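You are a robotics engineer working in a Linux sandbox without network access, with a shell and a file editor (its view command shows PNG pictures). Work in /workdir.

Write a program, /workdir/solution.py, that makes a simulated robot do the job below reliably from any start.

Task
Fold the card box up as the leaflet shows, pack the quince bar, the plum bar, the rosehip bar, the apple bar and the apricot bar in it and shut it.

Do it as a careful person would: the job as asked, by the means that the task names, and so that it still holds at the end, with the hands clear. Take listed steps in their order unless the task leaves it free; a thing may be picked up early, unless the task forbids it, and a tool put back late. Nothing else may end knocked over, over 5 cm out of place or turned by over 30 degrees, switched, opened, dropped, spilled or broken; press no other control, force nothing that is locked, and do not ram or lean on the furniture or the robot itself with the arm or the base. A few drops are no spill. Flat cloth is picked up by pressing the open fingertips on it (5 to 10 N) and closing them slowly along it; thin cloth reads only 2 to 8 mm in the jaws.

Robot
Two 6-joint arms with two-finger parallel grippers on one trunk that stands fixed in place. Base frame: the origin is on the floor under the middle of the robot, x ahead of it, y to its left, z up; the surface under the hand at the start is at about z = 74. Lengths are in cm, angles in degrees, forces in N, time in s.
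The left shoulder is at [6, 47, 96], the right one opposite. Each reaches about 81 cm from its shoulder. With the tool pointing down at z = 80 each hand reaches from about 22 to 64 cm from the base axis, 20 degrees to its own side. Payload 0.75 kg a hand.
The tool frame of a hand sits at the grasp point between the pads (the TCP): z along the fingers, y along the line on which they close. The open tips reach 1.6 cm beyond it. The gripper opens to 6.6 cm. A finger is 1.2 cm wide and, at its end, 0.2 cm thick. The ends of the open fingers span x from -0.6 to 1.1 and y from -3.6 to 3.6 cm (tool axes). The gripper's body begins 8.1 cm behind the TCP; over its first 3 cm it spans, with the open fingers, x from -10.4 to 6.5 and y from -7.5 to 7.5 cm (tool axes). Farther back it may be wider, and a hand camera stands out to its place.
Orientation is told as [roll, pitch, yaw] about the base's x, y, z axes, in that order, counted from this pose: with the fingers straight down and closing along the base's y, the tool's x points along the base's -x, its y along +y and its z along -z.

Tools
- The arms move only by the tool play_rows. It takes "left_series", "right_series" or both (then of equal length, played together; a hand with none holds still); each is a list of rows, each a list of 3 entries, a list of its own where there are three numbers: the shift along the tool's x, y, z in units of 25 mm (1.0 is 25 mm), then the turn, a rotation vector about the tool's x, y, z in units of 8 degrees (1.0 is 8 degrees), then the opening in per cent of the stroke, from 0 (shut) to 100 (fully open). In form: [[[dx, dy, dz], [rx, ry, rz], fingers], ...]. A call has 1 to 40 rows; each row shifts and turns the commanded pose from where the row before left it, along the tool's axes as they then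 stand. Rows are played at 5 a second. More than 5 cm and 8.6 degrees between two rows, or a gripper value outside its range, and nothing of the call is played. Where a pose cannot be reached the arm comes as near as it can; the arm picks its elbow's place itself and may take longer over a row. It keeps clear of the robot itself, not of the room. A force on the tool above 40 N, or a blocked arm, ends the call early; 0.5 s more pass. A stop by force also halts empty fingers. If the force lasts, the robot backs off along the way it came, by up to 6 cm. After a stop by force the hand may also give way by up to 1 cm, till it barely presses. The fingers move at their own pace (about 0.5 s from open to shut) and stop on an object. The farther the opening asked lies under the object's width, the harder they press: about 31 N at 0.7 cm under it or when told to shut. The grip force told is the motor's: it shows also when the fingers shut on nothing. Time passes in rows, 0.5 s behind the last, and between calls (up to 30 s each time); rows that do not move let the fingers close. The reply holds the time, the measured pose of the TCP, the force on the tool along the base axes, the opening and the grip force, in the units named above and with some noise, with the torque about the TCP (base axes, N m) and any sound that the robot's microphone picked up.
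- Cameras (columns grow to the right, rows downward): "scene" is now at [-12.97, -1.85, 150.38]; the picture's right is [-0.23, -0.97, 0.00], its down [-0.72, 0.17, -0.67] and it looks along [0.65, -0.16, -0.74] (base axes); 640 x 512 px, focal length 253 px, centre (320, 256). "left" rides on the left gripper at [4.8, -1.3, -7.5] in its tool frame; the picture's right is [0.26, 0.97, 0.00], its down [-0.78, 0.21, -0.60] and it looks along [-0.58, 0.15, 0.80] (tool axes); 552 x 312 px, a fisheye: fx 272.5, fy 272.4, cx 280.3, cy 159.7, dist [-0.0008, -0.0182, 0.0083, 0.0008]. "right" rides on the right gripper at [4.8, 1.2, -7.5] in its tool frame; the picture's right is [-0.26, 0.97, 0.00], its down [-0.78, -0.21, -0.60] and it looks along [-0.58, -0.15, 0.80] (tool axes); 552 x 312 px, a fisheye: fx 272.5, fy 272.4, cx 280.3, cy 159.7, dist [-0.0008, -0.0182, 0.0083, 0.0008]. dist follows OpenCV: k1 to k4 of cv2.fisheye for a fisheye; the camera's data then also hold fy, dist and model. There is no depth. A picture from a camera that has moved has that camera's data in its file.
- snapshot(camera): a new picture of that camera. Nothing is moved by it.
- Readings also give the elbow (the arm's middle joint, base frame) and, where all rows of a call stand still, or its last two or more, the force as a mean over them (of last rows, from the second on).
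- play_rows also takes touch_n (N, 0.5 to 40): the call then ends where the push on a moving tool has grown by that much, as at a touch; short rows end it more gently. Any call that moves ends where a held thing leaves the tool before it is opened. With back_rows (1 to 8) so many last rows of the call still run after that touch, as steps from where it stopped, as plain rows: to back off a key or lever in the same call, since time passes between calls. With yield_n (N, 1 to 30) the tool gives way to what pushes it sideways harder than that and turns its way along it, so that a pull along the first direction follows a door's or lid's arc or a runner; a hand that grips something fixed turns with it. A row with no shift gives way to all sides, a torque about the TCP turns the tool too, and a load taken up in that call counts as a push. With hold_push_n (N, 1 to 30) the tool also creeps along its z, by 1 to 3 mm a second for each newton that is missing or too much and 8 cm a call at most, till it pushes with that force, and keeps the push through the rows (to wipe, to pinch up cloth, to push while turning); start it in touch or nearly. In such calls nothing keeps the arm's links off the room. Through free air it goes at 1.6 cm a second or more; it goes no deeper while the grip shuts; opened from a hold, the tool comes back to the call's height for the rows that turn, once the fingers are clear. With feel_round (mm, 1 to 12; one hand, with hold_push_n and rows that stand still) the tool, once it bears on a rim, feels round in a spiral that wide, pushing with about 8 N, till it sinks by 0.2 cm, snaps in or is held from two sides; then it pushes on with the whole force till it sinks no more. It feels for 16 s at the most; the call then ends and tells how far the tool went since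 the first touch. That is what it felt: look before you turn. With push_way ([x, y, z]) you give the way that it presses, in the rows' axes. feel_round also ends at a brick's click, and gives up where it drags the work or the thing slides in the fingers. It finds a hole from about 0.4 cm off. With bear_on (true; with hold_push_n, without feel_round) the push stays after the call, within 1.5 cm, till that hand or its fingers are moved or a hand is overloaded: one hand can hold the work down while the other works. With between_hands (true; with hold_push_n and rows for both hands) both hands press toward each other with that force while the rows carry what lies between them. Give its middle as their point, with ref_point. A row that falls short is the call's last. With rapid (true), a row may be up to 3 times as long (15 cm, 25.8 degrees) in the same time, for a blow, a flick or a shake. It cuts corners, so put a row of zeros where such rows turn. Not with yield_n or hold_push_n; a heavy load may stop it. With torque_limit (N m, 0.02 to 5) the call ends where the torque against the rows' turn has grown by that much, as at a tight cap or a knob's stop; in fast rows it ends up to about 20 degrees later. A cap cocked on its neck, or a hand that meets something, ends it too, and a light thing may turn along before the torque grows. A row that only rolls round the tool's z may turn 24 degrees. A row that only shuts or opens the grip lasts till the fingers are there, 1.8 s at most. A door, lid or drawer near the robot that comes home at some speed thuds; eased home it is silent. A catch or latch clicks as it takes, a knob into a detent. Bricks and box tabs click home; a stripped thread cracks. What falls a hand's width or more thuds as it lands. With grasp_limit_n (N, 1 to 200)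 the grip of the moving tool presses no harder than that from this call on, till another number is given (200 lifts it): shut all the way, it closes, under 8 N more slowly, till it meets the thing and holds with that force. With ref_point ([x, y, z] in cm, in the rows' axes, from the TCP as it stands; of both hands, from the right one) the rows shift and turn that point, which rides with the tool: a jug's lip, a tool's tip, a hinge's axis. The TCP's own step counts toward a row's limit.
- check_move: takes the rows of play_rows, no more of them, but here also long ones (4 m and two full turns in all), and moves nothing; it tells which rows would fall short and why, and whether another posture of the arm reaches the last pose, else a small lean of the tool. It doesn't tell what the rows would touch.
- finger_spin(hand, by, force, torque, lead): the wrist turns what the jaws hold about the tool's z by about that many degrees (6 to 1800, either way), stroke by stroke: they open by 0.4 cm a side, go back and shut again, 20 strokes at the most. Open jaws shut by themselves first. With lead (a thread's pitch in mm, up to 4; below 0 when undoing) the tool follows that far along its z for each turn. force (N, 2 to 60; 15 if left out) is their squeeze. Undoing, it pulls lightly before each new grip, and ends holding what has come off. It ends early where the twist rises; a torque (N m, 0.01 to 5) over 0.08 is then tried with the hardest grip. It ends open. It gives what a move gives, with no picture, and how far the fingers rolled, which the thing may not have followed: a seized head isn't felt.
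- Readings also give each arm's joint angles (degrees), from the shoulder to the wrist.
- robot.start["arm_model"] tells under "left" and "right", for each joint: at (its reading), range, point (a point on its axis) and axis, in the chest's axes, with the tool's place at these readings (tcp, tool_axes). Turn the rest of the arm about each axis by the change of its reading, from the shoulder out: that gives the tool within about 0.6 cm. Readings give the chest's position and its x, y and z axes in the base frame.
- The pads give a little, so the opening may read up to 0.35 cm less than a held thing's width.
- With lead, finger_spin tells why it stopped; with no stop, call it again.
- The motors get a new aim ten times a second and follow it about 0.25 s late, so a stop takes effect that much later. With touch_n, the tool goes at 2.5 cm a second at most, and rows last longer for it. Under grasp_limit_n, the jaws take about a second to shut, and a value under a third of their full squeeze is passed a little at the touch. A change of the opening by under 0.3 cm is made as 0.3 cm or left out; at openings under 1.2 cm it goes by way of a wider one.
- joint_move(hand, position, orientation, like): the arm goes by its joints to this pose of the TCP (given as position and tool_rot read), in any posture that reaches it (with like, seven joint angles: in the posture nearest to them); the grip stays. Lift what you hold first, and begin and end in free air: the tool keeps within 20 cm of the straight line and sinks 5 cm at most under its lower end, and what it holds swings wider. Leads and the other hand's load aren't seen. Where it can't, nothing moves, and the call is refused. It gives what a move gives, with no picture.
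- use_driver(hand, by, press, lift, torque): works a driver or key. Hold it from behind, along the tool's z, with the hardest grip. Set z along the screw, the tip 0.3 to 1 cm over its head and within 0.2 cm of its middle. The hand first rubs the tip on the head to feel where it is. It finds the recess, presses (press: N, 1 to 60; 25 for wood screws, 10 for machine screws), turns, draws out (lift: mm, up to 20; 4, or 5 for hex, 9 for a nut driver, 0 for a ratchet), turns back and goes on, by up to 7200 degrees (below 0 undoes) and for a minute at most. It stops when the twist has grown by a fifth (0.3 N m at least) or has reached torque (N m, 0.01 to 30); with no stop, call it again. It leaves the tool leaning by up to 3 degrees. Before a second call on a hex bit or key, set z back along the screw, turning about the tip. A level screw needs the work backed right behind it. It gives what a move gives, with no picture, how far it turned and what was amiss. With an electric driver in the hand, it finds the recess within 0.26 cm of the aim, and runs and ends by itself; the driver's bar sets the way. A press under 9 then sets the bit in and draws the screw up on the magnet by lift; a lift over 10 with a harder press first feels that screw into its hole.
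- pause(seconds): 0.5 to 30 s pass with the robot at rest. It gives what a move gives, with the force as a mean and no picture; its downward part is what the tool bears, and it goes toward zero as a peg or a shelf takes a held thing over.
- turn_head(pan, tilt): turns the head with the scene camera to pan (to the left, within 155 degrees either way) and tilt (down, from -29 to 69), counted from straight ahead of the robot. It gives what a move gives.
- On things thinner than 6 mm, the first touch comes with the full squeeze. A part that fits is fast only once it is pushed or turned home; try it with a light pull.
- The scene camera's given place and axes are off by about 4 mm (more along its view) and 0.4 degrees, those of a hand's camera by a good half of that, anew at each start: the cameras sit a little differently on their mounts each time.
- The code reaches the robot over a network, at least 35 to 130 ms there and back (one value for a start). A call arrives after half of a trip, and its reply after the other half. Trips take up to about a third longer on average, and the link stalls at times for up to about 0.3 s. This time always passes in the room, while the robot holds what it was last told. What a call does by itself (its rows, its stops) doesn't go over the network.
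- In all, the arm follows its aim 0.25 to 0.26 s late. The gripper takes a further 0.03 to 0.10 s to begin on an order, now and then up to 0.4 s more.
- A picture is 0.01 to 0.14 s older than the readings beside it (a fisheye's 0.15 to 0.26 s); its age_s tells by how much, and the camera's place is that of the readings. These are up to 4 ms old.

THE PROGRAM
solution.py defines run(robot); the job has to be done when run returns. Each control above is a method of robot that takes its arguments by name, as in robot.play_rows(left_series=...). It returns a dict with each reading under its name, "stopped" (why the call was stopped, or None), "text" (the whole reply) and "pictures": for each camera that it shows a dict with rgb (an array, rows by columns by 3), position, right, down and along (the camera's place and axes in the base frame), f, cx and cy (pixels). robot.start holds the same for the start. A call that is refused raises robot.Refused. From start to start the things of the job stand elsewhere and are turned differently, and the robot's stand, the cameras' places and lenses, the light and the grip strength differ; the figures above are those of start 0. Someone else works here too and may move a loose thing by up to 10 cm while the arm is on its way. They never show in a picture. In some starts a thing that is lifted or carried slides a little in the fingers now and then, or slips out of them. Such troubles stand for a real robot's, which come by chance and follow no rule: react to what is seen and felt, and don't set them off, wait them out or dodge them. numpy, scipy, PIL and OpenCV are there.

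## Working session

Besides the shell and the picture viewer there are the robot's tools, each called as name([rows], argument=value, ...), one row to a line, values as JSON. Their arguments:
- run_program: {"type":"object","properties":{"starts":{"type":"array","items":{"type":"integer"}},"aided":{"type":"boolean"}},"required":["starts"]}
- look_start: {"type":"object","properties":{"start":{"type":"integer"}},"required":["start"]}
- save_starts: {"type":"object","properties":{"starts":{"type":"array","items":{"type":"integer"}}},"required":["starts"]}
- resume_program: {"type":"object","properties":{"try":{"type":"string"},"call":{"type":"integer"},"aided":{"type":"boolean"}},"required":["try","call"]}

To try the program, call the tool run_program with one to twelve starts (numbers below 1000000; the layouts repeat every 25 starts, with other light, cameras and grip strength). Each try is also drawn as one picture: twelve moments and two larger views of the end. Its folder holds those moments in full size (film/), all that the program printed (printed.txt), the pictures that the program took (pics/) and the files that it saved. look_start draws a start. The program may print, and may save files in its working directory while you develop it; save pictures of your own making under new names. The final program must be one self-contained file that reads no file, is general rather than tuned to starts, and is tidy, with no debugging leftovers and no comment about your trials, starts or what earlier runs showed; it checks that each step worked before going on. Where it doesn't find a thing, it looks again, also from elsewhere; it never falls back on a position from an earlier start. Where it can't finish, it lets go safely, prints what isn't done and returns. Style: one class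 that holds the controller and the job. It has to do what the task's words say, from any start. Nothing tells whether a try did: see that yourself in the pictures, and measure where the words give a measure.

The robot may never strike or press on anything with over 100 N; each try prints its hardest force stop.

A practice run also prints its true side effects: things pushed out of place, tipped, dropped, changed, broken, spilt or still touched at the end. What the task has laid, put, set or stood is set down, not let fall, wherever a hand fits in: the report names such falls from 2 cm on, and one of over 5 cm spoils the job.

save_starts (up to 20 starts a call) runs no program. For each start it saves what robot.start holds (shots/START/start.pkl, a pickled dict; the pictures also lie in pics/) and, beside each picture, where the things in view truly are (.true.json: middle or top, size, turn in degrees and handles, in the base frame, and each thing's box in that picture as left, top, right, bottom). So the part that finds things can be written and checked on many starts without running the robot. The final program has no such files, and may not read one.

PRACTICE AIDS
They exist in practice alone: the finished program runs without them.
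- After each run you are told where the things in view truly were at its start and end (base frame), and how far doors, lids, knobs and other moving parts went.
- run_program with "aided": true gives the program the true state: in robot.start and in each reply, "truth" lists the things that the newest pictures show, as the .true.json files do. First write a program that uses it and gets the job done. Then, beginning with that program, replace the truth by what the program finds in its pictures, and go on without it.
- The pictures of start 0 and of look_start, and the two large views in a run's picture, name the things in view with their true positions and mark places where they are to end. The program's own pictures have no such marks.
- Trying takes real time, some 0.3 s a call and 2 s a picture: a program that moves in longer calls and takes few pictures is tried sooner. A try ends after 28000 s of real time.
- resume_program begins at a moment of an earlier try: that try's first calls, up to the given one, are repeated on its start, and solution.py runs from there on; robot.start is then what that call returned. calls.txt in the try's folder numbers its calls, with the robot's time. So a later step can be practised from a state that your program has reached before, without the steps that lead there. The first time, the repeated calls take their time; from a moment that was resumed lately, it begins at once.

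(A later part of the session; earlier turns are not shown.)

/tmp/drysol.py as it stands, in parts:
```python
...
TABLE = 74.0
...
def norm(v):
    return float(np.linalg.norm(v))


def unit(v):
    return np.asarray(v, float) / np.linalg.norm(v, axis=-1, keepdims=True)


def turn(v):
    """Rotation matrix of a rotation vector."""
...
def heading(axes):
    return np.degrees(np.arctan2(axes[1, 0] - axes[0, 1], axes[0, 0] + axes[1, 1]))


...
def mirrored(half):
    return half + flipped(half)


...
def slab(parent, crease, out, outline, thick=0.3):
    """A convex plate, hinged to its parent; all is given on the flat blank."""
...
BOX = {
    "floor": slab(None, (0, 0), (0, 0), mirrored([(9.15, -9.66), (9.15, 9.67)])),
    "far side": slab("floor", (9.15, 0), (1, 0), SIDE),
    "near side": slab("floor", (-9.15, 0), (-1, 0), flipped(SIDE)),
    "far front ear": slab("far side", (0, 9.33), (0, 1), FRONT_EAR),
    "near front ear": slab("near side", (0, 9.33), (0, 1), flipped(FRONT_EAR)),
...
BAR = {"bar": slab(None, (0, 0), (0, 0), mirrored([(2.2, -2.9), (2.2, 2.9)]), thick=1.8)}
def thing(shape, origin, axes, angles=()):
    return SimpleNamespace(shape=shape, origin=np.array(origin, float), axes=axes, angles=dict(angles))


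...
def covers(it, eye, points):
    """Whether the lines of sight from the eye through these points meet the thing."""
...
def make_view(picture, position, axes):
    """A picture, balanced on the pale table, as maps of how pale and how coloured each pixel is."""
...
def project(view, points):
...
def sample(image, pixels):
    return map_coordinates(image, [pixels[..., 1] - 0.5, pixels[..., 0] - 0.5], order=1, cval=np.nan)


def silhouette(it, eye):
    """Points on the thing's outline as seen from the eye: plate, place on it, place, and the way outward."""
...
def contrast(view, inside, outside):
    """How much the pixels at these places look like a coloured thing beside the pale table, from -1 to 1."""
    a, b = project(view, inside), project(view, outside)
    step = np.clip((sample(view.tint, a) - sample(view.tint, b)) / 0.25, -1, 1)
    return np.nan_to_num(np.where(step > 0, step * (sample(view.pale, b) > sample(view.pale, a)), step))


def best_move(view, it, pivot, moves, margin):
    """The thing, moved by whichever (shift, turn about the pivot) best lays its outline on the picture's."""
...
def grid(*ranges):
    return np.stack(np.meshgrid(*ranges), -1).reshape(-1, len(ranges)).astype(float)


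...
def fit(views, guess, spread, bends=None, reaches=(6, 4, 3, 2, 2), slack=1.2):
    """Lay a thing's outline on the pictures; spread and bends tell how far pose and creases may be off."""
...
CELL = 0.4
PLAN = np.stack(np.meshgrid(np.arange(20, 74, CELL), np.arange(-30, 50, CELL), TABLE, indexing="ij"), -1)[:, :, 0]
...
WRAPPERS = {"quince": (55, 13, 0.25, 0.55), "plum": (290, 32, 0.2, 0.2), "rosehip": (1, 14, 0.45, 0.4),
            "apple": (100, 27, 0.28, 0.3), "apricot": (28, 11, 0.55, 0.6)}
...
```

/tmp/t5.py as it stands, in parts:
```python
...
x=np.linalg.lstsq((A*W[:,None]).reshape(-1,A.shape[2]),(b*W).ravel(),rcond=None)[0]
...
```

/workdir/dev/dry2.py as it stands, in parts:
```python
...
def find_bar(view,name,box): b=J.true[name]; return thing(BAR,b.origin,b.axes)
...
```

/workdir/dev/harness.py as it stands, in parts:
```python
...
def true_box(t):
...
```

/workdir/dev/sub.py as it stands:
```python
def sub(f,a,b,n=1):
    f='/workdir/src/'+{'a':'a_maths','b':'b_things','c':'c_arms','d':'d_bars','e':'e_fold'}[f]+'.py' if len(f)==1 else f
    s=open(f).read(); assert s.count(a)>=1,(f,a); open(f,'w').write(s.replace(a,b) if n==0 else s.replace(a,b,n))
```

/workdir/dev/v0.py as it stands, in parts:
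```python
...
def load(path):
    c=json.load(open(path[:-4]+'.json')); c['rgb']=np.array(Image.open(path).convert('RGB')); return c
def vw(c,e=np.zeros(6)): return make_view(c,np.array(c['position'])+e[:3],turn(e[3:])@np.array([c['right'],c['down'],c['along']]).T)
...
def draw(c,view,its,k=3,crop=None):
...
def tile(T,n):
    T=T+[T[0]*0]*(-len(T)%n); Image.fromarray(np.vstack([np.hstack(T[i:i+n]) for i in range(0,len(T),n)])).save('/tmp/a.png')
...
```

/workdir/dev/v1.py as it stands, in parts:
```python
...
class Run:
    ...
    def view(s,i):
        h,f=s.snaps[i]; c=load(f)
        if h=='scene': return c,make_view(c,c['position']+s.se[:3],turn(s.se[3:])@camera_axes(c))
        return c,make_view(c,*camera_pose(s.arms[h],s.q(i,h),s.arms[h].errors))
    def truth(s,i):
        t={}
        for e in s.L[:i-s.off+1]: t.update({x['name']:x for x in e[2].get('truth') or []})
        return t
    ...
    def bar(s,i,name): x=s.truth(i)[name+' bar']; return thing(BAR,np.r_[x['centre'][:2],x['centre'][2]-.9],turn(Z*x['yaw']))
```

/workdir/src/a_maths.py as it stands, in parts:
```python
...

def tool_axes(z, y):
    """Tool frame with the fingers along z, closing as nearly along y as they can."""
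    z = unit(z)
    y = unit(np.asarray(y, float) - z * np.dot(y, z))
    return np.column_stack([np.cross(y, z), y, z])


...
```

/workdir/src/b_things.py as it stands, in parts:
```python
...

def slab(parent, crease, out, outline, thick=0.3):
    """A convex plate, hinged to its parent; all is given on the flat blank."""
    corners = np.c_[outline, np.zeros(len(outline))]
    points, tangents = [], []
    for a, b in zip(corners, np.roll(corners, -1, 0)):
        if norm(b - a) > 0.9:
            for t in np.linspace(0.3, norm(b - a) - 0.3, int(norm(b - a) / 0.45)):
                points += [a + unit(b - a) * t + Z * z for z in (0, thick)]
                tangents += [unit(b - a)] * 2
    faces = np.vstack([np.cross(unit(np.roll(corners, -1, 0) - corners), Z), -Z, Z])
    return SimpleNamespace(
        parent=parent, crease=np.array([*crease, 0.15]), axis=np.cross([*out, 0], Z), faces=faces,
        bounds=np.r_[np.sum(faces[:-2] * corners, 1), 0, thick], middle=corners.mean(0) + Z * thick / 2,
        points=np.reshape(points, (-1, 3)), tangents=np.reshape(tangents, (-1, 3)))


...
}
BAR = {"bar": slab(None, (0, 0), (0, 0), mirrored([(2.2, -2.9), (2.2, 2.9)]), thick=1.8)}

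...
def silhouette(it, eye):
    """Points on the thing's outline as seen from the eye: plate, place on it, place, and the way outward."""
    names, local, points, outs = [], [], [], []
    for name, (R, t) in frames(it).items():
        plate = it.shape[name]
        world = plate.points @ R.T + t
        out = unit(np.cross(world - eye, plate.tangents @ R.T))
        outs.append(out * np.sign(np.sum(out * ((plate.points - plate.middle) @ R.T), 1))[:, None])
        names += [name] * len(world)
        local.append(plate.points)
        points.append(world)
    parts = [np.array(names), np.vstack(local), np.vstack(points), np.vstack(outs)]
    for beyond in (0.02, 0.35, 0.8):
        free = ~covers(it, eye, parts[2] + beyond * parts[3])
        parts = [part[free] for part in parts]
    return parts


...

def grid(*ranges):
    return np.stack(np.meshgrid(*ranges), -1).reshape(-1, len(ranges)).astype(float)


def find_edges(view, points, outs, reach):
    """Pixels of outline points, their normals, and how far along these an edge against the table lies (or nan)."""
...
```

```bash
cd /workdir; cat > /tmp/t7.py <<'EOF'
exec(open('/workdir/dev/v1.py').read())
r=Run('066_start4'); box=r.states[14][1]['box']; ks=[k for k in r.snaps if 408<k<472]; print([(k,r.snaps[k][0][0]) for k in ks])
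T=[]
for k in (410,413,417,447,461,471):
    if k not in r.snaps: continue
    c,v=r.view(k); F={}
    for name in WRAPPERS:
        b=find_bar(v,name,box); t=r.bar(k,name)
        if b is not None: F[name]=b; print(k,name,b.origin[:2],'true',t.origin[:2],'%.2f'%(len(b.matched)/len(silhouette(b,v.position)[0])))
    im=draw(c,v,list(F.values()),1) if F else c['rgb']
    if r.snaps[k][0]=='scene': im=cv2.resize(im[170:326,90:366],None,fx=2,fy=2,interpolation=cv2.INTER_CUBIC)
    T.append(im)
tile(T,2)
EOF
python3 /tmp/t7.py 2>/dev/null
```

```text
[(409, 's'), (410, 's'), (413, 'l'), (417, 'l'), (419, 's'), (420, 's'), (423, 'l'), (427, 'l'), (429, 's'), (430, 's'), (433, 'l'), (437, 'l'), (439, 's'), (440, 's'), (443, 'l'), (447, 'l'), (449, 's'), (450, 's'), (453, 'l'), (457, 'l'), (461, 'l'), (463, 's'), (464, 's'), (467, 'l'), (471, 'l')]
410 plum [37.84 18.13] true [38.4 17.9] 0.83
410 apple [33.03 24.19] true [33.6 24.1] 0.83
410 apricot [40.81 25.14] true [41.4 25. ] 0.83
413 quince [41.09 25.21] true [31.2 18. ] 0.64
413 plum [37.73 18.01] true [38.4 17.9] 0.69
417 quince [31.36 17.5 ] true [31.2 18. ] 0.43
417 plum [35.56 18.08] true [38.4 17.9] 0.58
417 apple [31.9 23.6] true [33.6 24.1] 0.40
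417 apricot [40.77 25.24] true [41.4 25. ] 0.36
447 quince [31.37 17.5 ] true [31.2 18. ] 0.50
447 plum [35.52 18.16] true [38.4 17.9] 0.56
447 apple [31.89 23.63] true [33.6 24.1] 0.45
461 quince [31.4  17.49] true [31.2 18. ] 0.48
461 plum [35.53 18.18] true [38.4 17.9] 0.47
461 apple [32.61 24.31] true [33.6 24.1] 0.43
471 quince [31.42 17.47] true [31.2 18. ] 0.48
471 plum [37.48 18.1 ] true [38.4 17.9] 0.60
471 apple [32.57 24.3 ] true [33.6 24.1] 0.40
```

View /tmp/a.png

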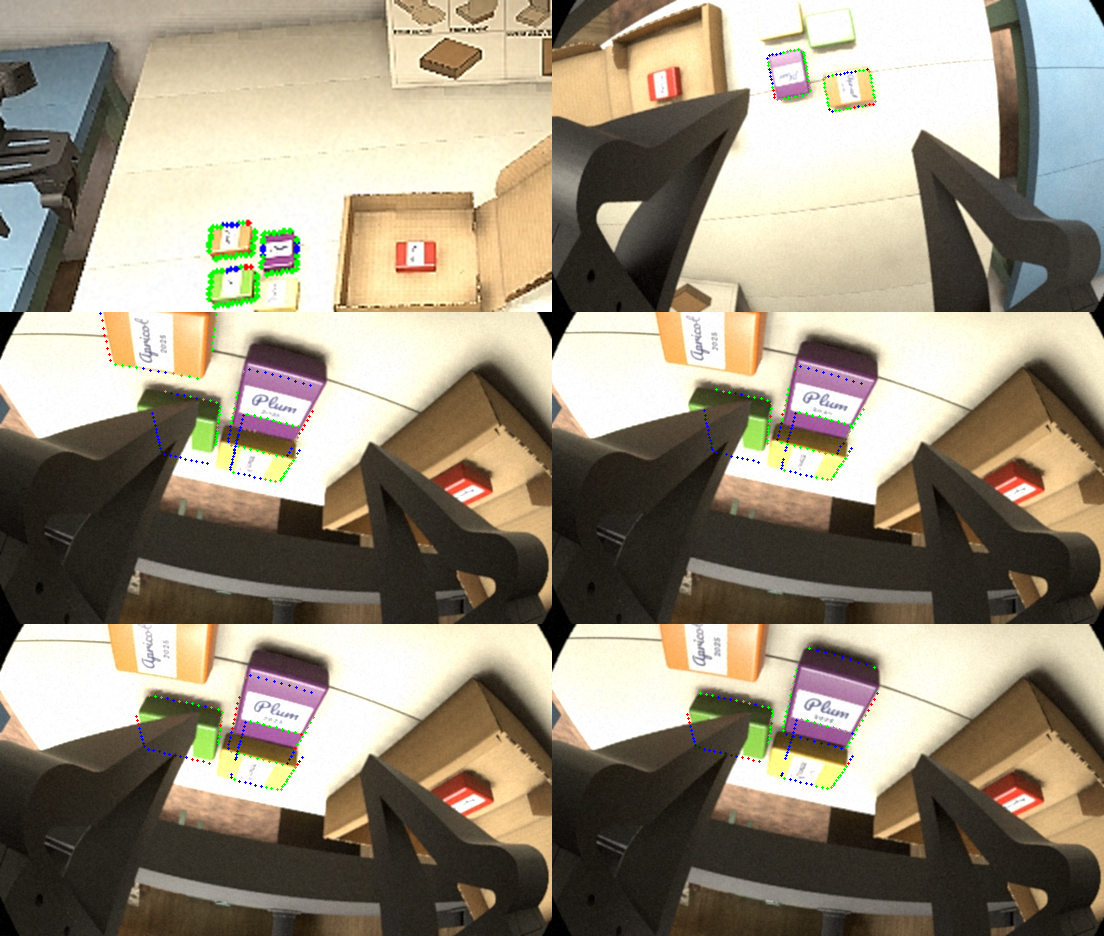

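save_starts(starts=[100,101,102,103,104,105,106,107,108,109,110,111,112,113,114,115,116,117,118,119])

```text
shots/100: start.pkl, pics/000_scene.true.json, pics/000_right.true.json, pics/000_left.true.json
shots/101: start.pkl, pics/000_scene.true.json, pics/000_right.true.json, pics/000_left.true.json
shots/102: start.pkl, pics/000_scene.true.json, pics/000_right.true.json, pics/000_left.true.json
shots/103: start.pkl, pics/000_scene.true.json, pics/000_right.true.json, pics/000_left.true.json
shots/104: start.pkl, pics/000_scene.true.json, pics/000_right.true.json, pics/000_left.true.json
shots/105: start.pkl, pics/000_scene.true.json, pics/000_right.true.json, pics/000_left.true.json
shots/106: start.pkl, pics/000_scene.true.json, pics/000_right.true.json, pics/000_left.true.json
shots/107: start.pkl, pics/000_scene.true.json, pics/000_right.true.json, pics/000_left.true.json
shots/108: start.pkl, pics/000_scene.true.json, pics/000_right.true.json, pics/000_left.true.json
shots/109: start.pkl, pics/000_scene.true.json, pics/000_right.true.json, pics/000_left.true.json
shots/110: start.pkl, pics/000_scene.true.json, pics/000_right.true.json, pics/000_left.true.json
shots/111: start.pkl, pics/000_scene.true.json, pics/000_right.true.json, pics/000_left.true.json
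shots/112: start.pkl, pics/000_scene.true.json, pics/000_right.true.json, pics/000_left.true.json
shots/113: start.pkl, pics/000_scene.true.json, pics/000_right.true.json, pics/000_left.true.json
shots/114: start.pkl, pics/000_scene.true.json, pics/000_right.true.json, pics/000_left.true.json
shots/115: start.pkl, pics/000_scene.true.json, pics/000_right.true.json, pics/000_left.true.json
shots/116: start.pkl, pics/000_scene.true.json, pics/000_right.true.json, pics/000_left.true.json
shots/117: start.pkl, pics/000_scene.true.json, pics/000_right.true.json, pics/000_left.true.json
shots/118: start.pkl, pics/000_scene.true.json, pics/000_right.true.json, pics/000_left.true.json
shots/119: start.pkl, pics/000_scene.true.json, pics/000_right.true.json, pics/000_left.true.json
```

save_starts(starts=[120,121,122,123,124,125,126,127,128,129,130,131,132,133,134,135,136,137,138,139])

```text
shots/120: start.pkl, pics/000_scene.true.json, pics/000_right.true.json, pics/000_left.true.json
shots/121: start.pkl, pics/000_scene.true.json, pics/000_right.true.json, pics/000_left.true.json
shots/122: start.pkl, pics/000_scene.true.json, pics/000_right.true.json, pics/000_left.true.json
shots/123: start.pkl, pics/000_scene.true.json, pics/000_right.true.json, pics/000_left.true.json
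shots/124: start.pkl, pics/000_scene.true.json, pics/000_right.true.json, pics/000_left.true.json
shots/125: start.pkl, pics/000_scene.true.json, pics/000_right.true.json, pics/000_left.true.json
shots/126: start.pkl, pics/000_scene.true.json, pics/000_right.true.json, pics/000_left.true.json
shots/127: start.pkl, pics/000_scene.true.json, pics/000_right.true.json, pics/000_left.true.json
shots/128: start.pkl, pics/000_scene.true.json, pics/000_right.true.json, pics/000_left.true.json
shots/129: start.pkl, pics/000_scene.true.json, pics/000_right.true.json, pics/000_left.true.json
shots/130: start.pkl, pics/000_scene.true.json, pics/000_right.true.json, pics/000_left.true.json
shots/131: start.pkl, pics/000_scene.true.json, pics/000_right.true.json, pics/000_left.true.json
shots/132: start.pkl, pics/000_scene.true.json, pics/000_right.true.json, pics/000_left.true.json
shots/133: start.pkl, pics/000_scene.true.json, pics/000_right.true.json, pics/000_left.true.json
shots/134: start.pkl, pics/000_scene.true.json, pics/000_right.true.json, pics/000_left.true.json
shots/135: start.pkl, pics/000_scene.true.json, pics/000_right.true.json, pics/000_left.true.json
shots/136: start.pkl, pics/000_scene.true.json, pics/000_right.true.json, pics/000_left.true.json
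shots/137: start.pkl, pics/000_scene.true.json, pics/000_right.true.json, pics/000_left.true.json
shots/138: start.pkl, pics/000_scene.true.json, pics/000_right.true.json, pics/000_left.true.json
shots/139: start.pkl, pics/000_scene.true.json, pics/000_right.true.json, pics/000_left.true.json
```

save_starts(starts=[140,141,142,143,144,145,146,147,148,149,150,154,165,171,175,179,190,196,200,204])

```text
shots/140: start.pkl, pics/000_scene.true.json, pics/000_right.true.json, pics/000_left.true.json
shots/141: start.pkl, pics/000_scene.true.json, pics/000_right.true.json, pics/000_left.true.json
shots/142: start.pkl, pics/000_scene.true.json, pics/000_right.true.json, pics/000_left.true.json
shots/143: start.pkl, pics/000_scene.true.json, pics/000_right.true.json, pics/000_left.true.json
shots/144: start.pkl, pics/000_scene.true.json, pics/000_right.true.json, pics/000_left.true.json
shots/145: start.pkl, pics/000_scene.true.json, pics/000_right.true.json, pics/000_left.true.json
shots/146: start.pkl, pics/000_scene.true.json, pics/000_right.true.json, pics/000_left.true.json
shots/147: start.pkl, pics/000_scene.true.json, pics/000_right.true.json, pics/000_left.true.json
shots/148: start.pkl, pics/000_scene.true.json, pics/000_right.true.json, pics/000_left.true.json
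shots/149: start.pkl, pics/000_scene.true.json, pics/000_right.true.json, pics/000_left.true.json
shots/150: start.pkl, pics/000_scene.true.json, pics/000_right.true.json, pics/000_left.true.json
shots/154: start.pkl, pics/000_scene.true.json, pics/000_right.true.json, pics/000_left.true.json
shots/165: start.pkl, pics/000_scene.true.json, pics/000_right.true.json, pics/000_left.true.json
shots/171: start.pkl, pics/000_scene.true.json, pics/000_right.true.json, pics/000_left.true.json
shots/175: start.pkl, pics/000_scene.true.json, pics/000_right.true.json, pics/000_left.true.json
shots/179: start.pkl, pics/000_scene.true.json, pics/000_right.true.json, pics/000_left.true.json
shots/190: start.pkl, pics/000_scene.true.json, pics/000_right.true.json, pics/000_left.true.json
shots/196: start.pkl, pics/000_scene.true.json, pics/000_right.true.json, pics/000_left.true.json
shots/200: start.pkl, pics/000_scene.true.json, pics/000_right.true.json, pics/000_left.true.json
shots/204: start.pkl, pics/000_scene.true.json, pics/000_right.true.json, pics/000_left.true.json
```

```bash
cd /workdir; cat > dev/b1.py <<'EOF'
exec(open('/workdir/dev/v1.py').read())
from multiprocessing import Pool
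import os
def shot(n):
    c=load(f'/workdir/shots/{n}/pics/000_scene.png'); t={x['name']:x for x in json.load(open(f'/workdir/shots/{n}/pics/000_scene.true.json'))['things']}
    ta=dict(t)
    for cam in('left','right'): ta.update({x['name']:x for x in json.load(open(f'/workdir/shots/{n}/pics/000_{cam}.true.json'))['things']})
    return c,vw(c),t,true_box(ta)
NS=sorted(int(d) for d in os.listdir('/workdir/shots'))
def one(n):
    c,v,t,box=shot(n); o=[]; sat=(c['rgb'][150:330,150:450].min(2)>=250).mean()
    for name in WRAPPERS:
        if name+' bar' not in t: continue
        b=find_bar(v,name,box); p=np.array(t[name+' bar']['centre'])
        if b is None: o.append(name+':none')
        elif norm((b.origin-p)[:2])>1.6: o.append(name+':off%.1f'%norm((b.origin-p)[:2]))
    return n,sat,o
if __name__=='__main__' and 'LIB' not in globals():
    print(os.cpu_count())
    with Pool(4) as P: R=P.map(one,NS)
    print(' | '.join('%d %.2f %s'%(n,s,' '.join(o)) for n,s,o in R if o or s>.02))
EOF
time python3 dev/b1.py 2>&1 | tail -5
```

```text
2
4 0.13 plum:none | 11 0.07  | 15 0.00 rosehip:off1.6 | 21 0.10  | 105 0.08  | 115 0.03  | 130 0.08  | 134 0.16  | 145 0.11  | 165 0.00 quince:off1.8 plum:off1.9 rosehip:off2.2 apple:off2.0 apricot:off1.9 | 190 0.00 quince:none | 204 0.03 apricot:none
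real	0m12.773s
user	0m24.542s
sys	0m0.399s
```

```bash
cd /workdir; cat > /tmp/t8.py <<'EOF'
LIB=1
exec(open('/workdir/dev/b1.py').read())
T=[]
for n in (4,134,145,21,190,204,105,130):
    c,v,t,box=shot(n); P=np.array([t[k]['centre'] for k in t if k.endswith(' bar')]); m=project(v,P).mean(0).astype(int); x,y=np.clip(m[0]-80,0,480),m[1]-50
    im=cv2.resize(c['rgb'][y:y+100,x:x+160],None,fx=3,fy=3,interpolation=cv2.INTER_CUBIC); cv2.putText(im,str(n),(5,20),0,.7,(255,0,0),2); T.append(im)
tile(T,3)
EOF
python3 /tmp/t8.py
```

```text
(no output)
```

View /tmp/a.png

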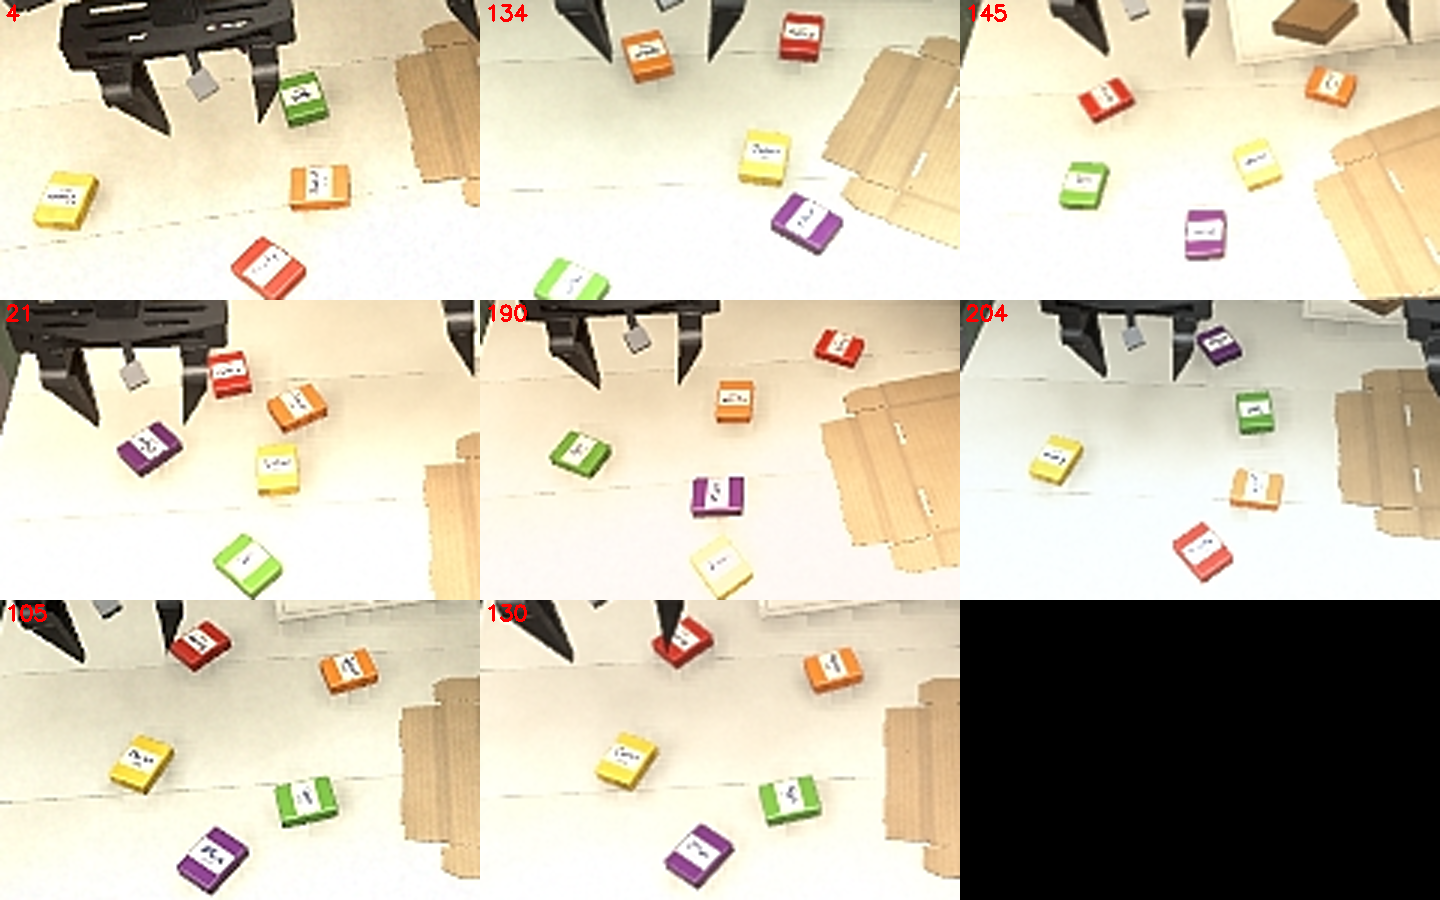

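```bash
cd /workdir; cat > dev/b2.py <<'EOF'
"build benchmark of views: (tag, picture, position, axes, box, true bars, kind)"
LIB=1
exec(open('/workdir/dev/b1.py').read())
B=[]
for n in NS:
    c,v,t,box=shot(n)
    g=fit([v],box,(2,2,0,0,0,5),None,(8,6,4,3,2)); off=(g.origin-box.origin)*(1,1,0)
    B.append((f's{n}',c,v.position,v.axes,(g.origin,g.axes,{}),{k[:-4]:(np.array(x['centre'])+off,x['yaw']) for k,x in t.items() if k.endswith(' bar')},'start'))
for d in sorted(glob.glob('/workdir/runs/06[5-9]_*')):
    name=d.split('/')[-1]; r=Run(name)
    if not any(e[2].get('truth') for e in r.L[:3]): continue
    where={int(l.split()[0]):l.split()[1] for l in open(d+'/all.txt') if ' snap ' in l}; seen=[(n,pickle.loads(b)) for n,_,b in r.P['seen']]
    for k,(h,f) in r.snaps.items():
        w=where.get(k,'')
        if not ('see_bars' in w or w.startswith('pick')): continue
        kb,(o,ax,ang,_)=[s for s in seen if s[0]<=k][-1]; tb=r.box(kb); D=turn(Z*heading(ax@tb.axes.T)); c,v=r.view(k); t=r.truth(k+1 if h!='scene' else k)
        bars={n:(o*(1,1,0)+D@(np.array(t[n+' bar']['centre'])-tb.origin*(1,1,0)),t[n+' bar']['yaw']+heading(D)) for n in WRAPPERS if n+' bar' in t}
        B.append((f'{name}:{k}',c,v.position,v.axes,(o,ax,ang),bars,'hover' if w.startswith('pick') else 'head' if h=='scene' else 'high'))
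pickle.dump(B,open('/tmp/B.pkl','wb')); print({k:sum(b[-1]==k for b in B) for k in('start','head','high','hover')})
EOF
time python3 dev/b2.py; cat > /tmp/t9.py <<'EOF'
exec(open('/workdir/dev/v1.py').read())
B=pickle.load(open('/tmp/B.pkl','rb')); T=[]
for tag,c,p,ax,box,bars,kind in [b for b in B if b[-1]=='hover'][::9][:12]:
    v=make_view(c,p,ax); k=min(bars,key=lambda k:norm(project(v,bars[k][0])-(290,90))); o,yaw=bars[k]
    G=np.stack(np.meshgrid(np.arange(-5,5,.05),np.arange(-5,5,.05),.9),-1)[:,:,0]@turn(Z*yaw).T+o; px=project(v,G).astype(np.float32)
    im=cv2.remap(c['rgb'],px[...,0]-.5,px[...,1]-.5,cv2.INTER_LINEAR); cv2.rectangle(im,(100-44,100-58),(144,158),(0,0,255),1); T.append(im)
tile(T,6)
EOF
python3 /tmp/t9.py
```

```text
{'start': 85, 'head': 151, 'high': 24, 'hover': 128}
real	0m24.213s
user	0m23.167s
sys	0m1.096s
```

View /tmp/a.png

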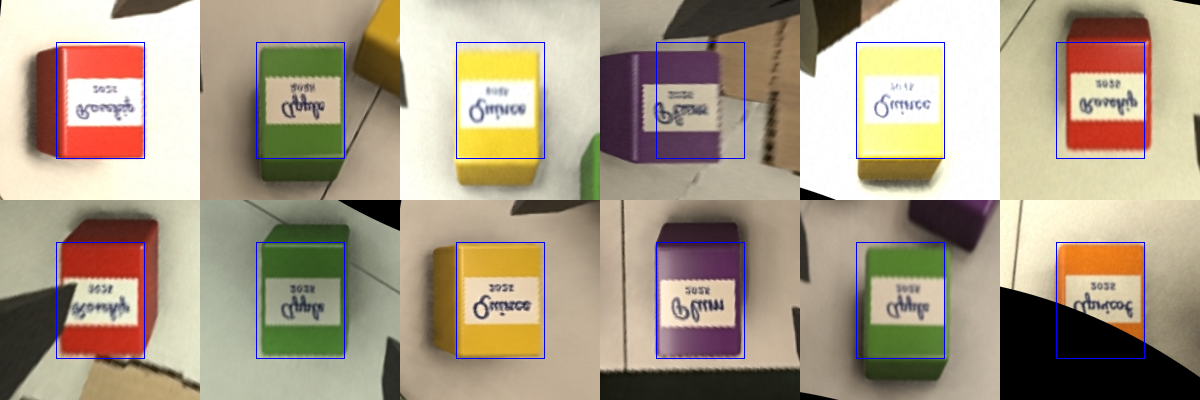

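```bash
cd /workdir; cat > /tmp/fb.py <<'EOF'
def bar_map(view, plan, headings):
    """For each heading and cell of a plan, how much it looks like a bar's top: a white label between two coloured ends."""
    red, green, blue = [sample(view.rgb[..., k], project(view, plan + 1.8 * Z)) + 0.1 for k in range(3)]
    colour = np.log(np.maximum(red, green) / np.minimum(green, blue)).astype(np.float32)
    unseen = ~(red + green > 0.35)
    cell = plan[1, 0, 0] - plan[0, 0, 0]
    span = np.arange(-round(4 / cell), round(4 / cell) + 1) * cell
    maps = []
    for yaw in headings:
        u, v, _ = (np.stack(np.meshgrid(span, span, 0, indexing="ij"), -1)[:, :, 0] @ turn(Z * yaw)).transpose(2, 0, 1)

        def mean(image, middle, wide, long):
            patch = np.clip(np.minimum(wide - abs(u), long - abs(v - middle)) / cell + 0.5, 0, 1)
            return cv2.filter2D(image, -1, patch / patch.sum())

        ends = [mean(np.where(unseen, 0, colour), middle, 2.1, 0.8) for middle in (-2.05, 2.05)]
        label = mean(np.where(unseen, 0.5, colour), 0, 1.8, 1.15)
        maps.append((sum(ends) / 2 - abs(ends[0] - ends[1]) - label) / (sum(ends) / 2 + 0.15))
    return np.array(maps)

def plan_of(xs, ys):
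    return np.stack(np.meshgrid(xs, ys, TABLE, indexing="ij"), -1)[:, :, 0]

def find_bars(view,least=.1):
    headings = np.arange(0, 180, 15)
    coarse, bars = bar_map(view, PLAN, headings), []
    while coarse.max() > least and len(bars)<9:
        k, *cell = np.unravel_index(coarse.argmax(), coarse.shape); s0=coarse.max()
        middle = PLAN[tuple(cell)]
        coarse[:, np.linalg.norm(PLAN - middle, axis=2) < 4] = 0
        plan, turns = plan_of(*(middle[:2, None] + np.arange(-5, 5.01, 0.125))), headings[k] + np.arange(-12, 13, 3)
        fine = bar_map(view, plan, turns)[:, 32:-32, 32:-32]
        k, *cell = np.unravel_index(fine.argmax(), fine.shape)
        b=thing(BAR, plan[32:, 32:][tuple(cell)], turn(Z * turns[k])); b.s=(s0,fine.max()); bars.append(b)
    return bars
EOF
cat > dev/b3.py <<'EOF'
exec(open('/workdir/dev/v1.py').read()); exec(open('/tmp/fb.py').read())
from multiprocessing import Pool
B=pickle.load(open('/tmp/B.pkl','rb'))
def one(b):
    tag,c,p,ax,(o,bax,ang),bars,kind=b; v=make_view(c,p,ax); t0=time.time(); F=find_bars(v); dt=time.time()-t0; out=[]; used=set(); box=thing(BOX,o,bax,ang)
    for f in F:
        k=min(bars,key=lambda k:norm((bars[k][0]-f.origin)[:2])); d=(f.origin-bars[k][0])[:2]; ok=norm(d)<2 and k not in used
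        if ok: used.add(k)
        loc=bax.T@(f.origin-o); inbox=abs(loc[:2]).max()<9
        out.append((tag,kind,k if ok else None,f.s,f.origin[:2],d,(heading(f.axes)-bars[k][1]+90)%180-90,inbox,norm(project(v,f.origin)-(290,90))))
    for k in bars:
        if k not in used and kind in('start','head'): out.append((tag,kind,k,None,bars[k][0][:2],0,0,0,0))
    return out,dt
with Pool(2) as P: R=P.map(one,B)
print('time',np.mean([r[1] for r in R])); R=sum((r[0] for r in R),[]); pickle.dump(R,open('/tmp/R.pkl','wb'))
for kind in('start','head','high','hover'):
    K=[r for r in R if r[1]==kind]; tr=[r for r in K if r[2] and r[3]]; fa=[r for r in K if not r[2]]
    print(kind,'true',len(tr),np.percentile([r[3][1] for r in tr],(0,1,5,25,50)),'false',len(fa),np.percentile([r[3][1] for r in fa]+[0],(50,90,99,100)))
    if kind=='hover': tr=[r for r in tr if r[8]<70]
    print('   err',np.percentile([norm(r[5]) for r in tr],(50,90,99)),'yaw',np.percentile([abs(r[6]) for r in tr],(50,90,99)),len(tr))
    print('   low',*['%s %s %.2f%s;'%(r[0],r[2],r[3][1],'B'*int(r[7])) for r in sorted(tr,key=lambda r:r[3][1])[:5]])
    print('   false',*['%s %s %.2f%s;'%(r[0],r[4].round(),r[3][1],'B'*int(r[7])) for r in sorted(fa,key=lambda r:-r[3][1])[:7]])
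    print('   missed',*['%s %s %s;'%(r[0],r[2],r[4].round()) for r in K if r[2] and not r[3]][:12])
EOF
OMP_NUM_THREADS=1 python3 dev/b3.py 2>&1 | tail -30
```

```text
time 0.23903165097089157
start true 409 [0.34 0.41 0.49 0.59 0.65] false 356 [0.41 0.6  0.7  0.77]
   err [0.56 1.13 1.58] yaw [12. 18. 26.] 409
   low s106 plum 0.34; s204 plum 0.35; s179 plum 0.37; s129 apple 0.38; s190 quince 0.40;
   false s103 [54. 25.] 0.77; s108 [48. -3.] 0.70; s6 [34. 16.] 0.70; s8 [49. -3.] 0.70; s196 [54.  6.] 0.70; s103 [50. 15.] 0.69; s133 [49. -2.] 0.69;
   missed s4 plum [64. 11.]; s9 rosehip [64. -8.]; s9 apricot [62.  9.]; s22 plum [50. -7.]; s104 plum [65. 11.]; s109 plum [38. -6.]; s109 rosehip [63. -7.]; s109 apricot [61. 10.]; s111 plum [35. 23.]; s122 plum [50. -7.]; s129 plum [64. 11.]; s131 plum [61. 18.];
head true 714 [0.39 0.46 0.54 0.62 0.68] false 645 [0.17 0.6  0.7  0.74]
   err [0.42 0.76 1.19] yaw [ 9.03 16.15 29.05] 714
   low 066_start1:64 quince 0.39; 066_start15:64 quince 0.39; 066_start1:52 quince 0.40; 066_start15:52 quince 0.40; 066_start4:498 quince 0.42;
   false 065_start6:426 [29. 22.] 0.74; 065_start6:98 [29. 22.] 0.74; 066_start23:385 [38. 24.] 0.71; 066_start23:372 [38. 24.] 0.71; 066_start23:100 [38. 24.] 0.71; 065_start6:50 [34. 15.] 0.70; 065_start6:62 [34. 15.] 0.70;
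   missed 065_start22:50 plum [51. -8.]; 065_start22:62 plum [51. -8.]; 065_start22:74 plum [51. -8.]; 065_start22:86 plum [51. -8.]; 065_start22:98 plum [51. -8.]; 065_start22:110 plum [40. 25.]; 065_start6:86 plum [61. 20.]; 065_start9:50 quince [47. -3.]; 065_start9:50 apricot [62.  9.]; 065_start9:62 apricot [62.  9.]; 065_start9:93 plum [39. -7.]; 065_start9:100 plum [39. -7.];
high true 67 [0.39 0.41 0.45 0.56 0.62] false 147 [0.34 0.56 0.65 0.68]
   err [0.35 0.77 1.47] yaw [ 6.29 86.64 89.78] 67
   low 066_start4:559 plum 0.39B; 066_start4:555 apricot 0.42B; 066_start4:559 apple 0.43B; 066_start4:541 apricot 0.44B; 066_start4:527 apricot 0.46B;
   false 066_start4:396 [43. 21.] 0.68; 066_start4:457 [23.  9.] 0.66; 066_start4:396 [23.  9.] 0.65; 066_start1:433 [29. 27.] 0.63; 066_start4:392 [43. 21.] 0.61; 066_start4:392 [42. 18.] 0.60; 066_start4:396 [43. 17.] 0.59;
   missed
hover true 260 [0.19 0.23 0.36 0.57 0.68] false 854 [0.3  0.56 0.72 0.77]
   err [0.44 1.37 1.77] yaw [ 6.03 19.4  27.63] 136
   low 065_start9:77 rosehip 0.22; 066_start9:479 plum 0.34; 066_start9:485 plum 0.35; 065_start6:442 plum 0.36; 066_start9:467 plum 0.38;
   false 065_start0:384 [46. 19.] 0.77; 065_start6:53 [35. 19.] 0.76; 066_start2:55 [45.  9.] 0.75; 065_start6:429 [33. 22.] 0.75; 065_start6:89 [41. 22.] 0.75; 066_start23:375 [43. 21.] 0.75; 066_start15:388 [42. 16.] 0.75;
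   missed
```

```bash
cd /workdir; python3 - <<'EOF'
exec(open('dev/sub.py').read())
sub('b','''def slab(parent, crease, out, outline, thick=0.3):
    """A convex plate, hinged to its parent; all is given on the flat blank."""''','''def slab(parent, crease, out, outline, thick=0.3, label=np.zeros((0, 3))):
    """A convex plate, hinged to its parent; all is given on the flat blank. label: points on a white label's edges."""''')
sub('b','''points=np.reshape(points, (-1, 3)), tangents=np.reshape(tangents, (-1, 3)))''','''points=np.reshape(points, (-1, 3)), tangents=np.reshape(tangents, (-1, 3)), label=label)''')
sub('b','''def grid(*ranges):
    return np.stack(np.meshgrid(*ranges), -1).reshape(-1, len(ranges)).astype(float)


''','')
sub('a','''def tool_axes(''','''def grid(*ranges):
    return np.stack(np.meshgrid(*ranges), -1).reshape(-1, len(ranges)).astype(float)


def tool_axes(''')
sub('b','''BAR = {"bar": slab(None, (0, 0), (0, 0), mirrored([(2.2, -2.9), (2.2, 2.9)]), thick=1.8)}''',
'''BAR = {"bar": slab(None, (0, 0), (0, 0), mirrored([(2.2, -2.9), (2.2, 2.9)]), 1.8,
                   grid(np.linspace(-1.6, 1.6, 11), (-1.2, 1.2), 1.8))}''')
sub('b','''        names += [name] * len(world)
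        local.append(plate.points)
        points.append(world)
    parts = [np.array(names), np.vstack(local), np.vstack(points), np.vstack(outs)]
    for beyond in (0.02, 0.35, 0.8):
        free = ~covers(it, eye, parts[2] + beyond * parts[3])
''','''        outs.append(-unit(plate.label * Y) @ R.T)
        names += [name] * len(world) + [name] * len(plate.label)
        local += [plate.points, plate.label]
        points += [world, plate.label @ R.T + t]
        printed += [False] * len(world) + [True] * len(plate.label)
    parts = [np.array(names), np.vstack(local), np.vstack(points), np.vstack(outs), np.array(printed)]
    for beyond in (0.02, 0.35, 0.8):
        free = parts[4] | ~covers(it, eye, parts[2] + beyond * parts[3])
''')
sub('b','''    names, local, points, outs = [], [], [], []
''','''    names, local, points, outs, printed = [], [], [], [], []
''')
sub('b','''        parts = [part[free] for part in parts]
    return parts''','''        parts = [part[free] for part in parts]
    return parts[:4]''')
sub('b',"Points on the thing's outline as seen from the eye","Points on the thing's outline as seen from the eye, and on its label's")
EOF
cat > /tmp/fb.py <<'EOF'
def fit_bar(view, middle):
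    """The bar that lies about here, with the share of its outline that shows."""
    zoom = view.focal[0] / norm(middle - view.position)
    reaches = np.round(np.maximum(zoom * np.array([0.5, 0.3, 0.2]), (3, 2, 2)))
    moves, bars = grid(np.arange(-2, 2.1, 0.5), np.arange(-2, 2.1, 0.5), 0, 0, 0, (-15, 0, 15)), []
    for yaw in (0, 45, 90, 135):
        guess = best_move(view, thing(BAR, middle, turn(Z * yaw)), middle, moves, 0.5)
        bar = fit([view], guess, (1, 1, 0, 0, 0, 15), None, reaches, max(1.2, 0.1 * zoom))
        _, _, points, outs = silhouette(bar, view.position)
        bar.share = len(bar.matched) / len(points); c=contrast(view,points-.5*outs,points+.5*outs)
        bar.c=c[:-22].mean(),min(c[-22:-11].mean(),c[-11:].mean()); bar.score=bar.share+sum(bar.c)/2
        bars.append(bar)
    return max(bars, key=lambda bar: bar.score)

def find_bars(view, box):
    points = PLAN + 1.3 * Z
    pixels = project(view, points)
    shown = np.nan_to_num(np.clip((sample(view.tint, pixels) - 0.1) / 0.1, 0, 1) * (sample(view.rgb.max(2), pixels) > 0.2))
    shown[shown > 0] *= ~covers(box, view.position, points[shown > 0])
    blobs, bars = cv2.GaussianBlur(shown, (0, 0), 2.2 / CELL) - cv2.GaussianBlur(shown, (0, 0), 4 / CELL), []
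    for k in range(12):
        peak = np.unravel_index(blobs.argmax(), blobs.shape)
        if blobs[peak] < 0.04:
            break
        b=fit_bar(view, PLAN[peak]); b.s=(k,b.score,b.share,*b.c,blobs[peak])
        blobs[np.linalg.norm(PLAN - PLAN[peak], axis=2) < 4.5] = 0
        if all(norm(b.origin-o.origin)>3 for o in bars): bars.append(b)
    return bars
EOF
python3 - <<'EOF'
s=open('/workdir/dev/b3.py').read()
s=s.replace("t0=time.time(); F=find_bars(v); dt=time.time()-t0; out=[]; used=set(); box=thing(BOX,o,bax,ang)","t0=time.time(); box=thing(BOX,o,bax,ang); F=find_bars(v,box); dt=time.time()-t0; out=[]; used=set()")
s=s.replace("if k not in used and kind in('start','head'):","if k not in used and kind in('start','head') and abs(bax.T@(bars[k][0]-o))[:2].max()>9:")
s=s.replace("R=P.map(one,B)","R=P.map(one,[b for b in B if b[-1] in sys.argv[1:]])").replace("for kind in('start','head','high','hover')","for kind in sys.argv[1:]")
s=s.replace("'%s %s %.2f%s;'%(r[0],r[2],r[3][1],'B'*int(r[7]))","'%s %s %s;'%(r[0],r[2],np.array(r[3]))").replace("'%s %s %.2f%s;'%(r[0],r[4].round(),r[3][1],'B'*int(r[7]))","'%s %s %s;'%(r[0],r[4].round(),np.array(r[3]))")
open('/workdir/dev/b3.py','w').write(s)
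EOF
time OMP_NUM_THREADS=1 python3 dev/b3.py start head high 2>&1 | tail -30
```

```text
time 0.32563609710106484
start true 397 [0.47 1.01 1.58 1.79 1.84] false 484 [0.17 0.59 0.75 0.92]
   err [0.29 0.51 1.25] yaw [1.35 3.26 5.15] 397
   low s129 plum [ 5.    0.47  0.33  0.32 -0.03  0.17]; s109 apricot [ 0.    0.49  0.28  0.46 -0.04  0.3 ]; s113 apricot [ 7.    0.63  0.38  0.6  -0.08  0.19]; s13 apricot [5.   0.92 0.44 0.35 0.61 0.2 ]; s7 quince [0.   1.02 0.61 0.72 0.09 0.25];
   false s146 [49.  3.] [7.   0.92 0.41 0.44 0.59 0.16]; s103 [54. 25.] [8.   0.87 0.28 0.36 0.82 0.09]; s12 [ 69. -30.] [0.   0.78 0.38 0.51 0.31 0.3 ]; s106 [34. 15.] [10.    0.76  0.38  0.41  0.37  0.05]; s10 [ 76. -14.] [2.   0.76 0.5  0.49 0.03 0.23]; s20 [ 65. -21.] [2.   0.75 0.44 0.48 0.14 0.27]; s2 [ 61. -17.] [0.   0.74 0.45 0.43 0.14 0.28];
   missed s2 apple [36. 16.]; s4 plum [64. 11.]; s5 plum [31. 14.]; s5 apple [37.  4.]; s10 plum [41.  6.]; s15 quince [27.  8.]; s15 plum [36.  8.]; s21 apple [32.  8.]; s23 plum [39.  5.]; s23 rosehip [40. 13.]; s102 plum [27. 18.]; s105 plum [31. 14.];
head true 463 [0.34 1.07 1.73 1.83 1.86] false 1090 [0.23 0.64 0.77 1.3 ]
   err [0.2  0.37 0.44] yaw [1.64 3.34 5.24] 463
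   low 066_start4:481 quince [7.   0.34 0.25 0.14 0.03 0.07]; 066_start4:498 quince [6.   0.43 0.2  0.43 0.02 0.1 ]; 066_start4:64 quince [9.   0.68 0.31 0.54 0.2  0.09]; 066_start4:117 quince [10.    0.83  0.48  0.4   0.28  0.07]; 066_start4:88 quince [8.   1.02 0.53 0.64 0.33 0.11];
   false 066_start4:88 [42. 18.] [10.    1.3   0.61  0.38  1.    0.09]; 065_start6:98 [30. 23.] [10.    1.29  0.5   0.68  0.89  0.08]; 065_start6:426 [30. 23.] [10.    1.28  0.5   0.68  0.89  0.08]; 066_start4:389 [42. 18.] [11.    1.26  0.56  0.39  1.    0.05]; 066_start4:105 [45. 14.] [9.   1.14 0.5  0.53 0.76 0.1 ]; 065_start6:86 [41. 22.] [9.   1.14 0.56 0.15 1.   0.08]; 065_start6:98 [41. 22.] [9.   1.12 0.55 0.16 1.   0.09];
   missed 065_start22:110 plum [40. 25.]; 065_start22:122 plum [49. 25.]; 065_start9:133 plum [32. 25.]; 065_start9:145 plum [32. 25.]; 065_start9:158 plum [32. 25.]; 065_start9:170 plum [32. 25.]; 065_start9:170 apple [40. 26.]; 066_start1:52 quince [27.  8.]; 066_start1:52 plum [36.  8.]; 066_start1:64 quince [27.  8.]; 066_start1:64 plum [31. 18.]; 066_start1:76 plum [31. 18.];
high true 20 [0.32 0.44 0.96 1.23 1.48] false 222 [0.26 0.44 0.58 0.61]
   err [0.39 0.5  0.58] yaw [0.6  1.22 1.56] 20
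   low 066_start4:484 quince [11.    0.32  0.2   0.23 -0.01  0.06]; 066_start4:423 plum [9.   0.99 0.5  0.58 0.4  0.12]; 066_start4:443 plum [9.   1.05 0.55 0.58 0.43 0.14]; 066_start4:467 plum [9.   1.07 0.53 0.62 0.46 0.13]; 066_start4:433 plum [9.   1.08 0.56 0.59 0.45 0.12];
   false 066_start4:555 [ 76. -13.] [ 2.    0.61  0.39  0.51 -0.08  0.24]; 066_start4:569 [ 76. -13.] [ 3.    0.6   0.4   0.5  -0.11  0.24]; 066_start4:453 [ 76. -13.] [ 3.    0.58  0.38  0.48 -0.08  0.24]; 066_start4:467 [ 76. -13.] [ 2.    0.57  0.4   0.5  -0.16  0.24]; 066_start4:531 [22.  7.] [5.   0.55 0.2  0.15 0.53 0.2 ]; 066_start4:535 [ 74. -32.] [0.   0.52 0.27 0.5  0.01 0.2 ]; 066_start4:577 [ 74. -32.] [ 0.    0.51  0.27  0.51 -0.02  0.21];
   missed
real	0m49.529s
user	1m35.355s
sys	0m0.448s
```

```bash
cd /workdir; python3 - <<'EOF'
s=open('/tmp/fb.py').read()
s=s[:s.index('def find_bars')]+'''
HUES=((55, 20, 0.12, 0.55), (290, 32, 0.2, 0.2), (1, 14, 0.3, 0.4), (100, 27, 0.15, 0.3), (28, 13, 0.25, 0.6))
def find_bars(view, box):
    points, found, bars = PLAN + 1.3 * Z, [], []
    pixels = project(view, points)
    hsv = cv2.cvtColor(view.rgb.astype(np.float32), cv2.COLOR_RGB2HSV)
    for hue, off, tint, bright in HUES:
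        wrapper = (np.abs((hsv[..., 0] - hue + 180) % 360 - 180) < off) & (view.tint > tint) & (hsv[..., 2] > bright)
        shown = np.nan_to_num(sample(wrapper * 1.0, pixels))
        shown[shown > 0] *= ~covers(box, view.position, points[shown > 0])
        blobs = cv2.GaussianBlur(shown, (0, 0), 2.2 / CELL) - cv2.GaussianBlur(shown, (0, 0), 5 / CELL)
        for k in range(3):
            peak = np.unravel_index(blobs.argmax(), blobs.shape)
            if blobs[peak] > 0.04:
                near = np.linalg.norm(PLAN - PLAN[peak], axis=2) < 4.5
                b=fit_bar(view, np.average(PLAN[near], 0, shown[near] + 1e-9)); b.s=(k,b.score,b.share,*b.c,blobs[peak]); found.append(b)
                blobs[near] = 0
    for b in sorted(found,key=lambda b:-b.score):
        if all(norm(b.origin-o.origin)>4.2 for o in bars): bars.append(b)
    return bars
'''
open('/tmp/fb.py','w').write(s)
EOF
time OMP_NUM_THREADS=1 python3 dev/b3.py start head high 2>&1 | tail -30
```

```text
time 0.339489994599269
start true 423 [0.3  0.78 1.56 1.79 1.85] false 59 [0.59 0.67 0.76 0.81]
   err [0.29 0.51 1.17] yaw [1.38 3.3  5.41] 423
   low s190 quince [0.   0.3  0.06 0.38 0.1  0.11]; s109 apricot [ 0.    0.48  0.25  0.46 -0.    0.22]; s129 plum [ 0.    0.49  0.36  0.31 -0.05  0.17]; s113 apricot [ 2.    0.62  0.38  0.59 -0.09  0.12]; s15 quince [0.   0.74 0.36 0.52 0.25 0.14];
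   false s12 [ 69. -30.] [2.   0.81 0.38 0.51 0.35 0.12]; s20 [ 65. -21.] [2.   0.73 0.42 0.48 0.13 0.23]; s138 [ 72. -27.] [ 2.    0.71  0.39  0.67 -0.03  0.24]; s5 [ 71. -24.] [ 1.    0.69  0.34  0.69 -0.    0.48]; s100 [69.  0.] [ 0.    0.67  0.39  0.58 -0.01  0.44]; s108 [ 73. -27.] [ 0.    0.67  0.39  0.58 -0.02  0.47]; s22 [ 70. -14.] [ 0.    0.67  0.41  0.62 -0.1   0.44];
   missed s4 plum [64. 11.]; s125 quince [36.  8.];
head true 563 [0.3  0.58 1.64 1.81 1.86] false 116 [0.64 0.68 0.7  0.71]
   err [0.2  0.37 0.47] yaw [1.56 3.4  5.19] 563
   low 066_start4:410 quince [1.   0.3  0.14 0.06 0.26 0.13]; 066_start4:440 quince [1.   0.32 0.17 0.16 0.14 0.13]; 066_start4:464 quince [1.   0.43 0.27 0.24 0.09 0.13]; 066_start4:498 quince [1.   0.46 0.23 0.43 0.01 0.14]; 066_start4:389 quince [2.   0.5  0.3  0.27 0.13 0.06];
   false 066_start23:430 [ 73. -32.] [1.   0.71 0.38 0.64 0.02 0.19]; 066_start10:52 [ 75. -26.] [ 2.    0.7   0.45  0.5  -0.    0.08]; 066_start10:379 [ 76. -26.] [2.   0.7  0.45 0.49 0.   0.07]; 066_start23:76 [ 73. -32.] [ 1.    0.69  0.38  0.66 -0.02  0.18]; 066_start10:405 [ 76. -26.] [ 2.    0.69  0.45  0.48 -0.01  0.09]; 066_start10:428 [ 76. -26.] [ 0.    0.69  0.45  0.49 -0.01  0.06]; 066_start23:411 [ 73. -32.] [ 1.    0.69  0.38  0.64 -0.02  0.21];
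   missed 066_start4:420 quince [31. 18.]; 066_start4:430 quince [31. 18.]; 066_start4:450 quince [31. 18.];
high true 30 [0.19 0.21 0.27 0.35 1.25] false 40 [0.19 0.42 0.61 0.64]
   err [0.4  1.37 1.56] yaw [ 0.81 28.98 86.16] 30
   low 066_start4:484 apple [ 0.    0.19  0.18  0.02 -0.01  0.05]; 066_start4:467 quince [ 1.    0.26  0.16  0.21 -0.    0.09]; 066_start4:413 apple [0.   0.28 0.16 0.13 0.11 0.05]; 066_start4:453 quince [ 1.    0.3   0.19  0.22 -0.01  0.08]; 066_start4:392 apple [ 0.    0.3   0.21  0.27 -0.1   0.05];
   false 066_start4:457 [41. 21.] [0.   0.64 0.33 0.42 0.2  0.15]; 066_start4:545 [23. 10.] [0.   0.57 0.17 0.09 0.7  0.35]; 066_start4:531 [23. 10.] [0.   0.55 0.14 0.09 0.74 0.35]; 066_start4:573 [23.  9.] [0.   0.5  0.17 0.22 0.44 0.35]; 066_start4:545 [19. 19.] [1.   0.42 0.2  0.28 0.16 0.34]; 066_start4:457 [23. -3.] [2.   0.42 0.09 0.15 0.51 0.26]; 066_start4:396 [19. 19.] [2.   0.42 0.19 0.29 0.18 0.24];
   missed
real	0m52.175s
user	1m39.832s
sys	0m0.407s
```

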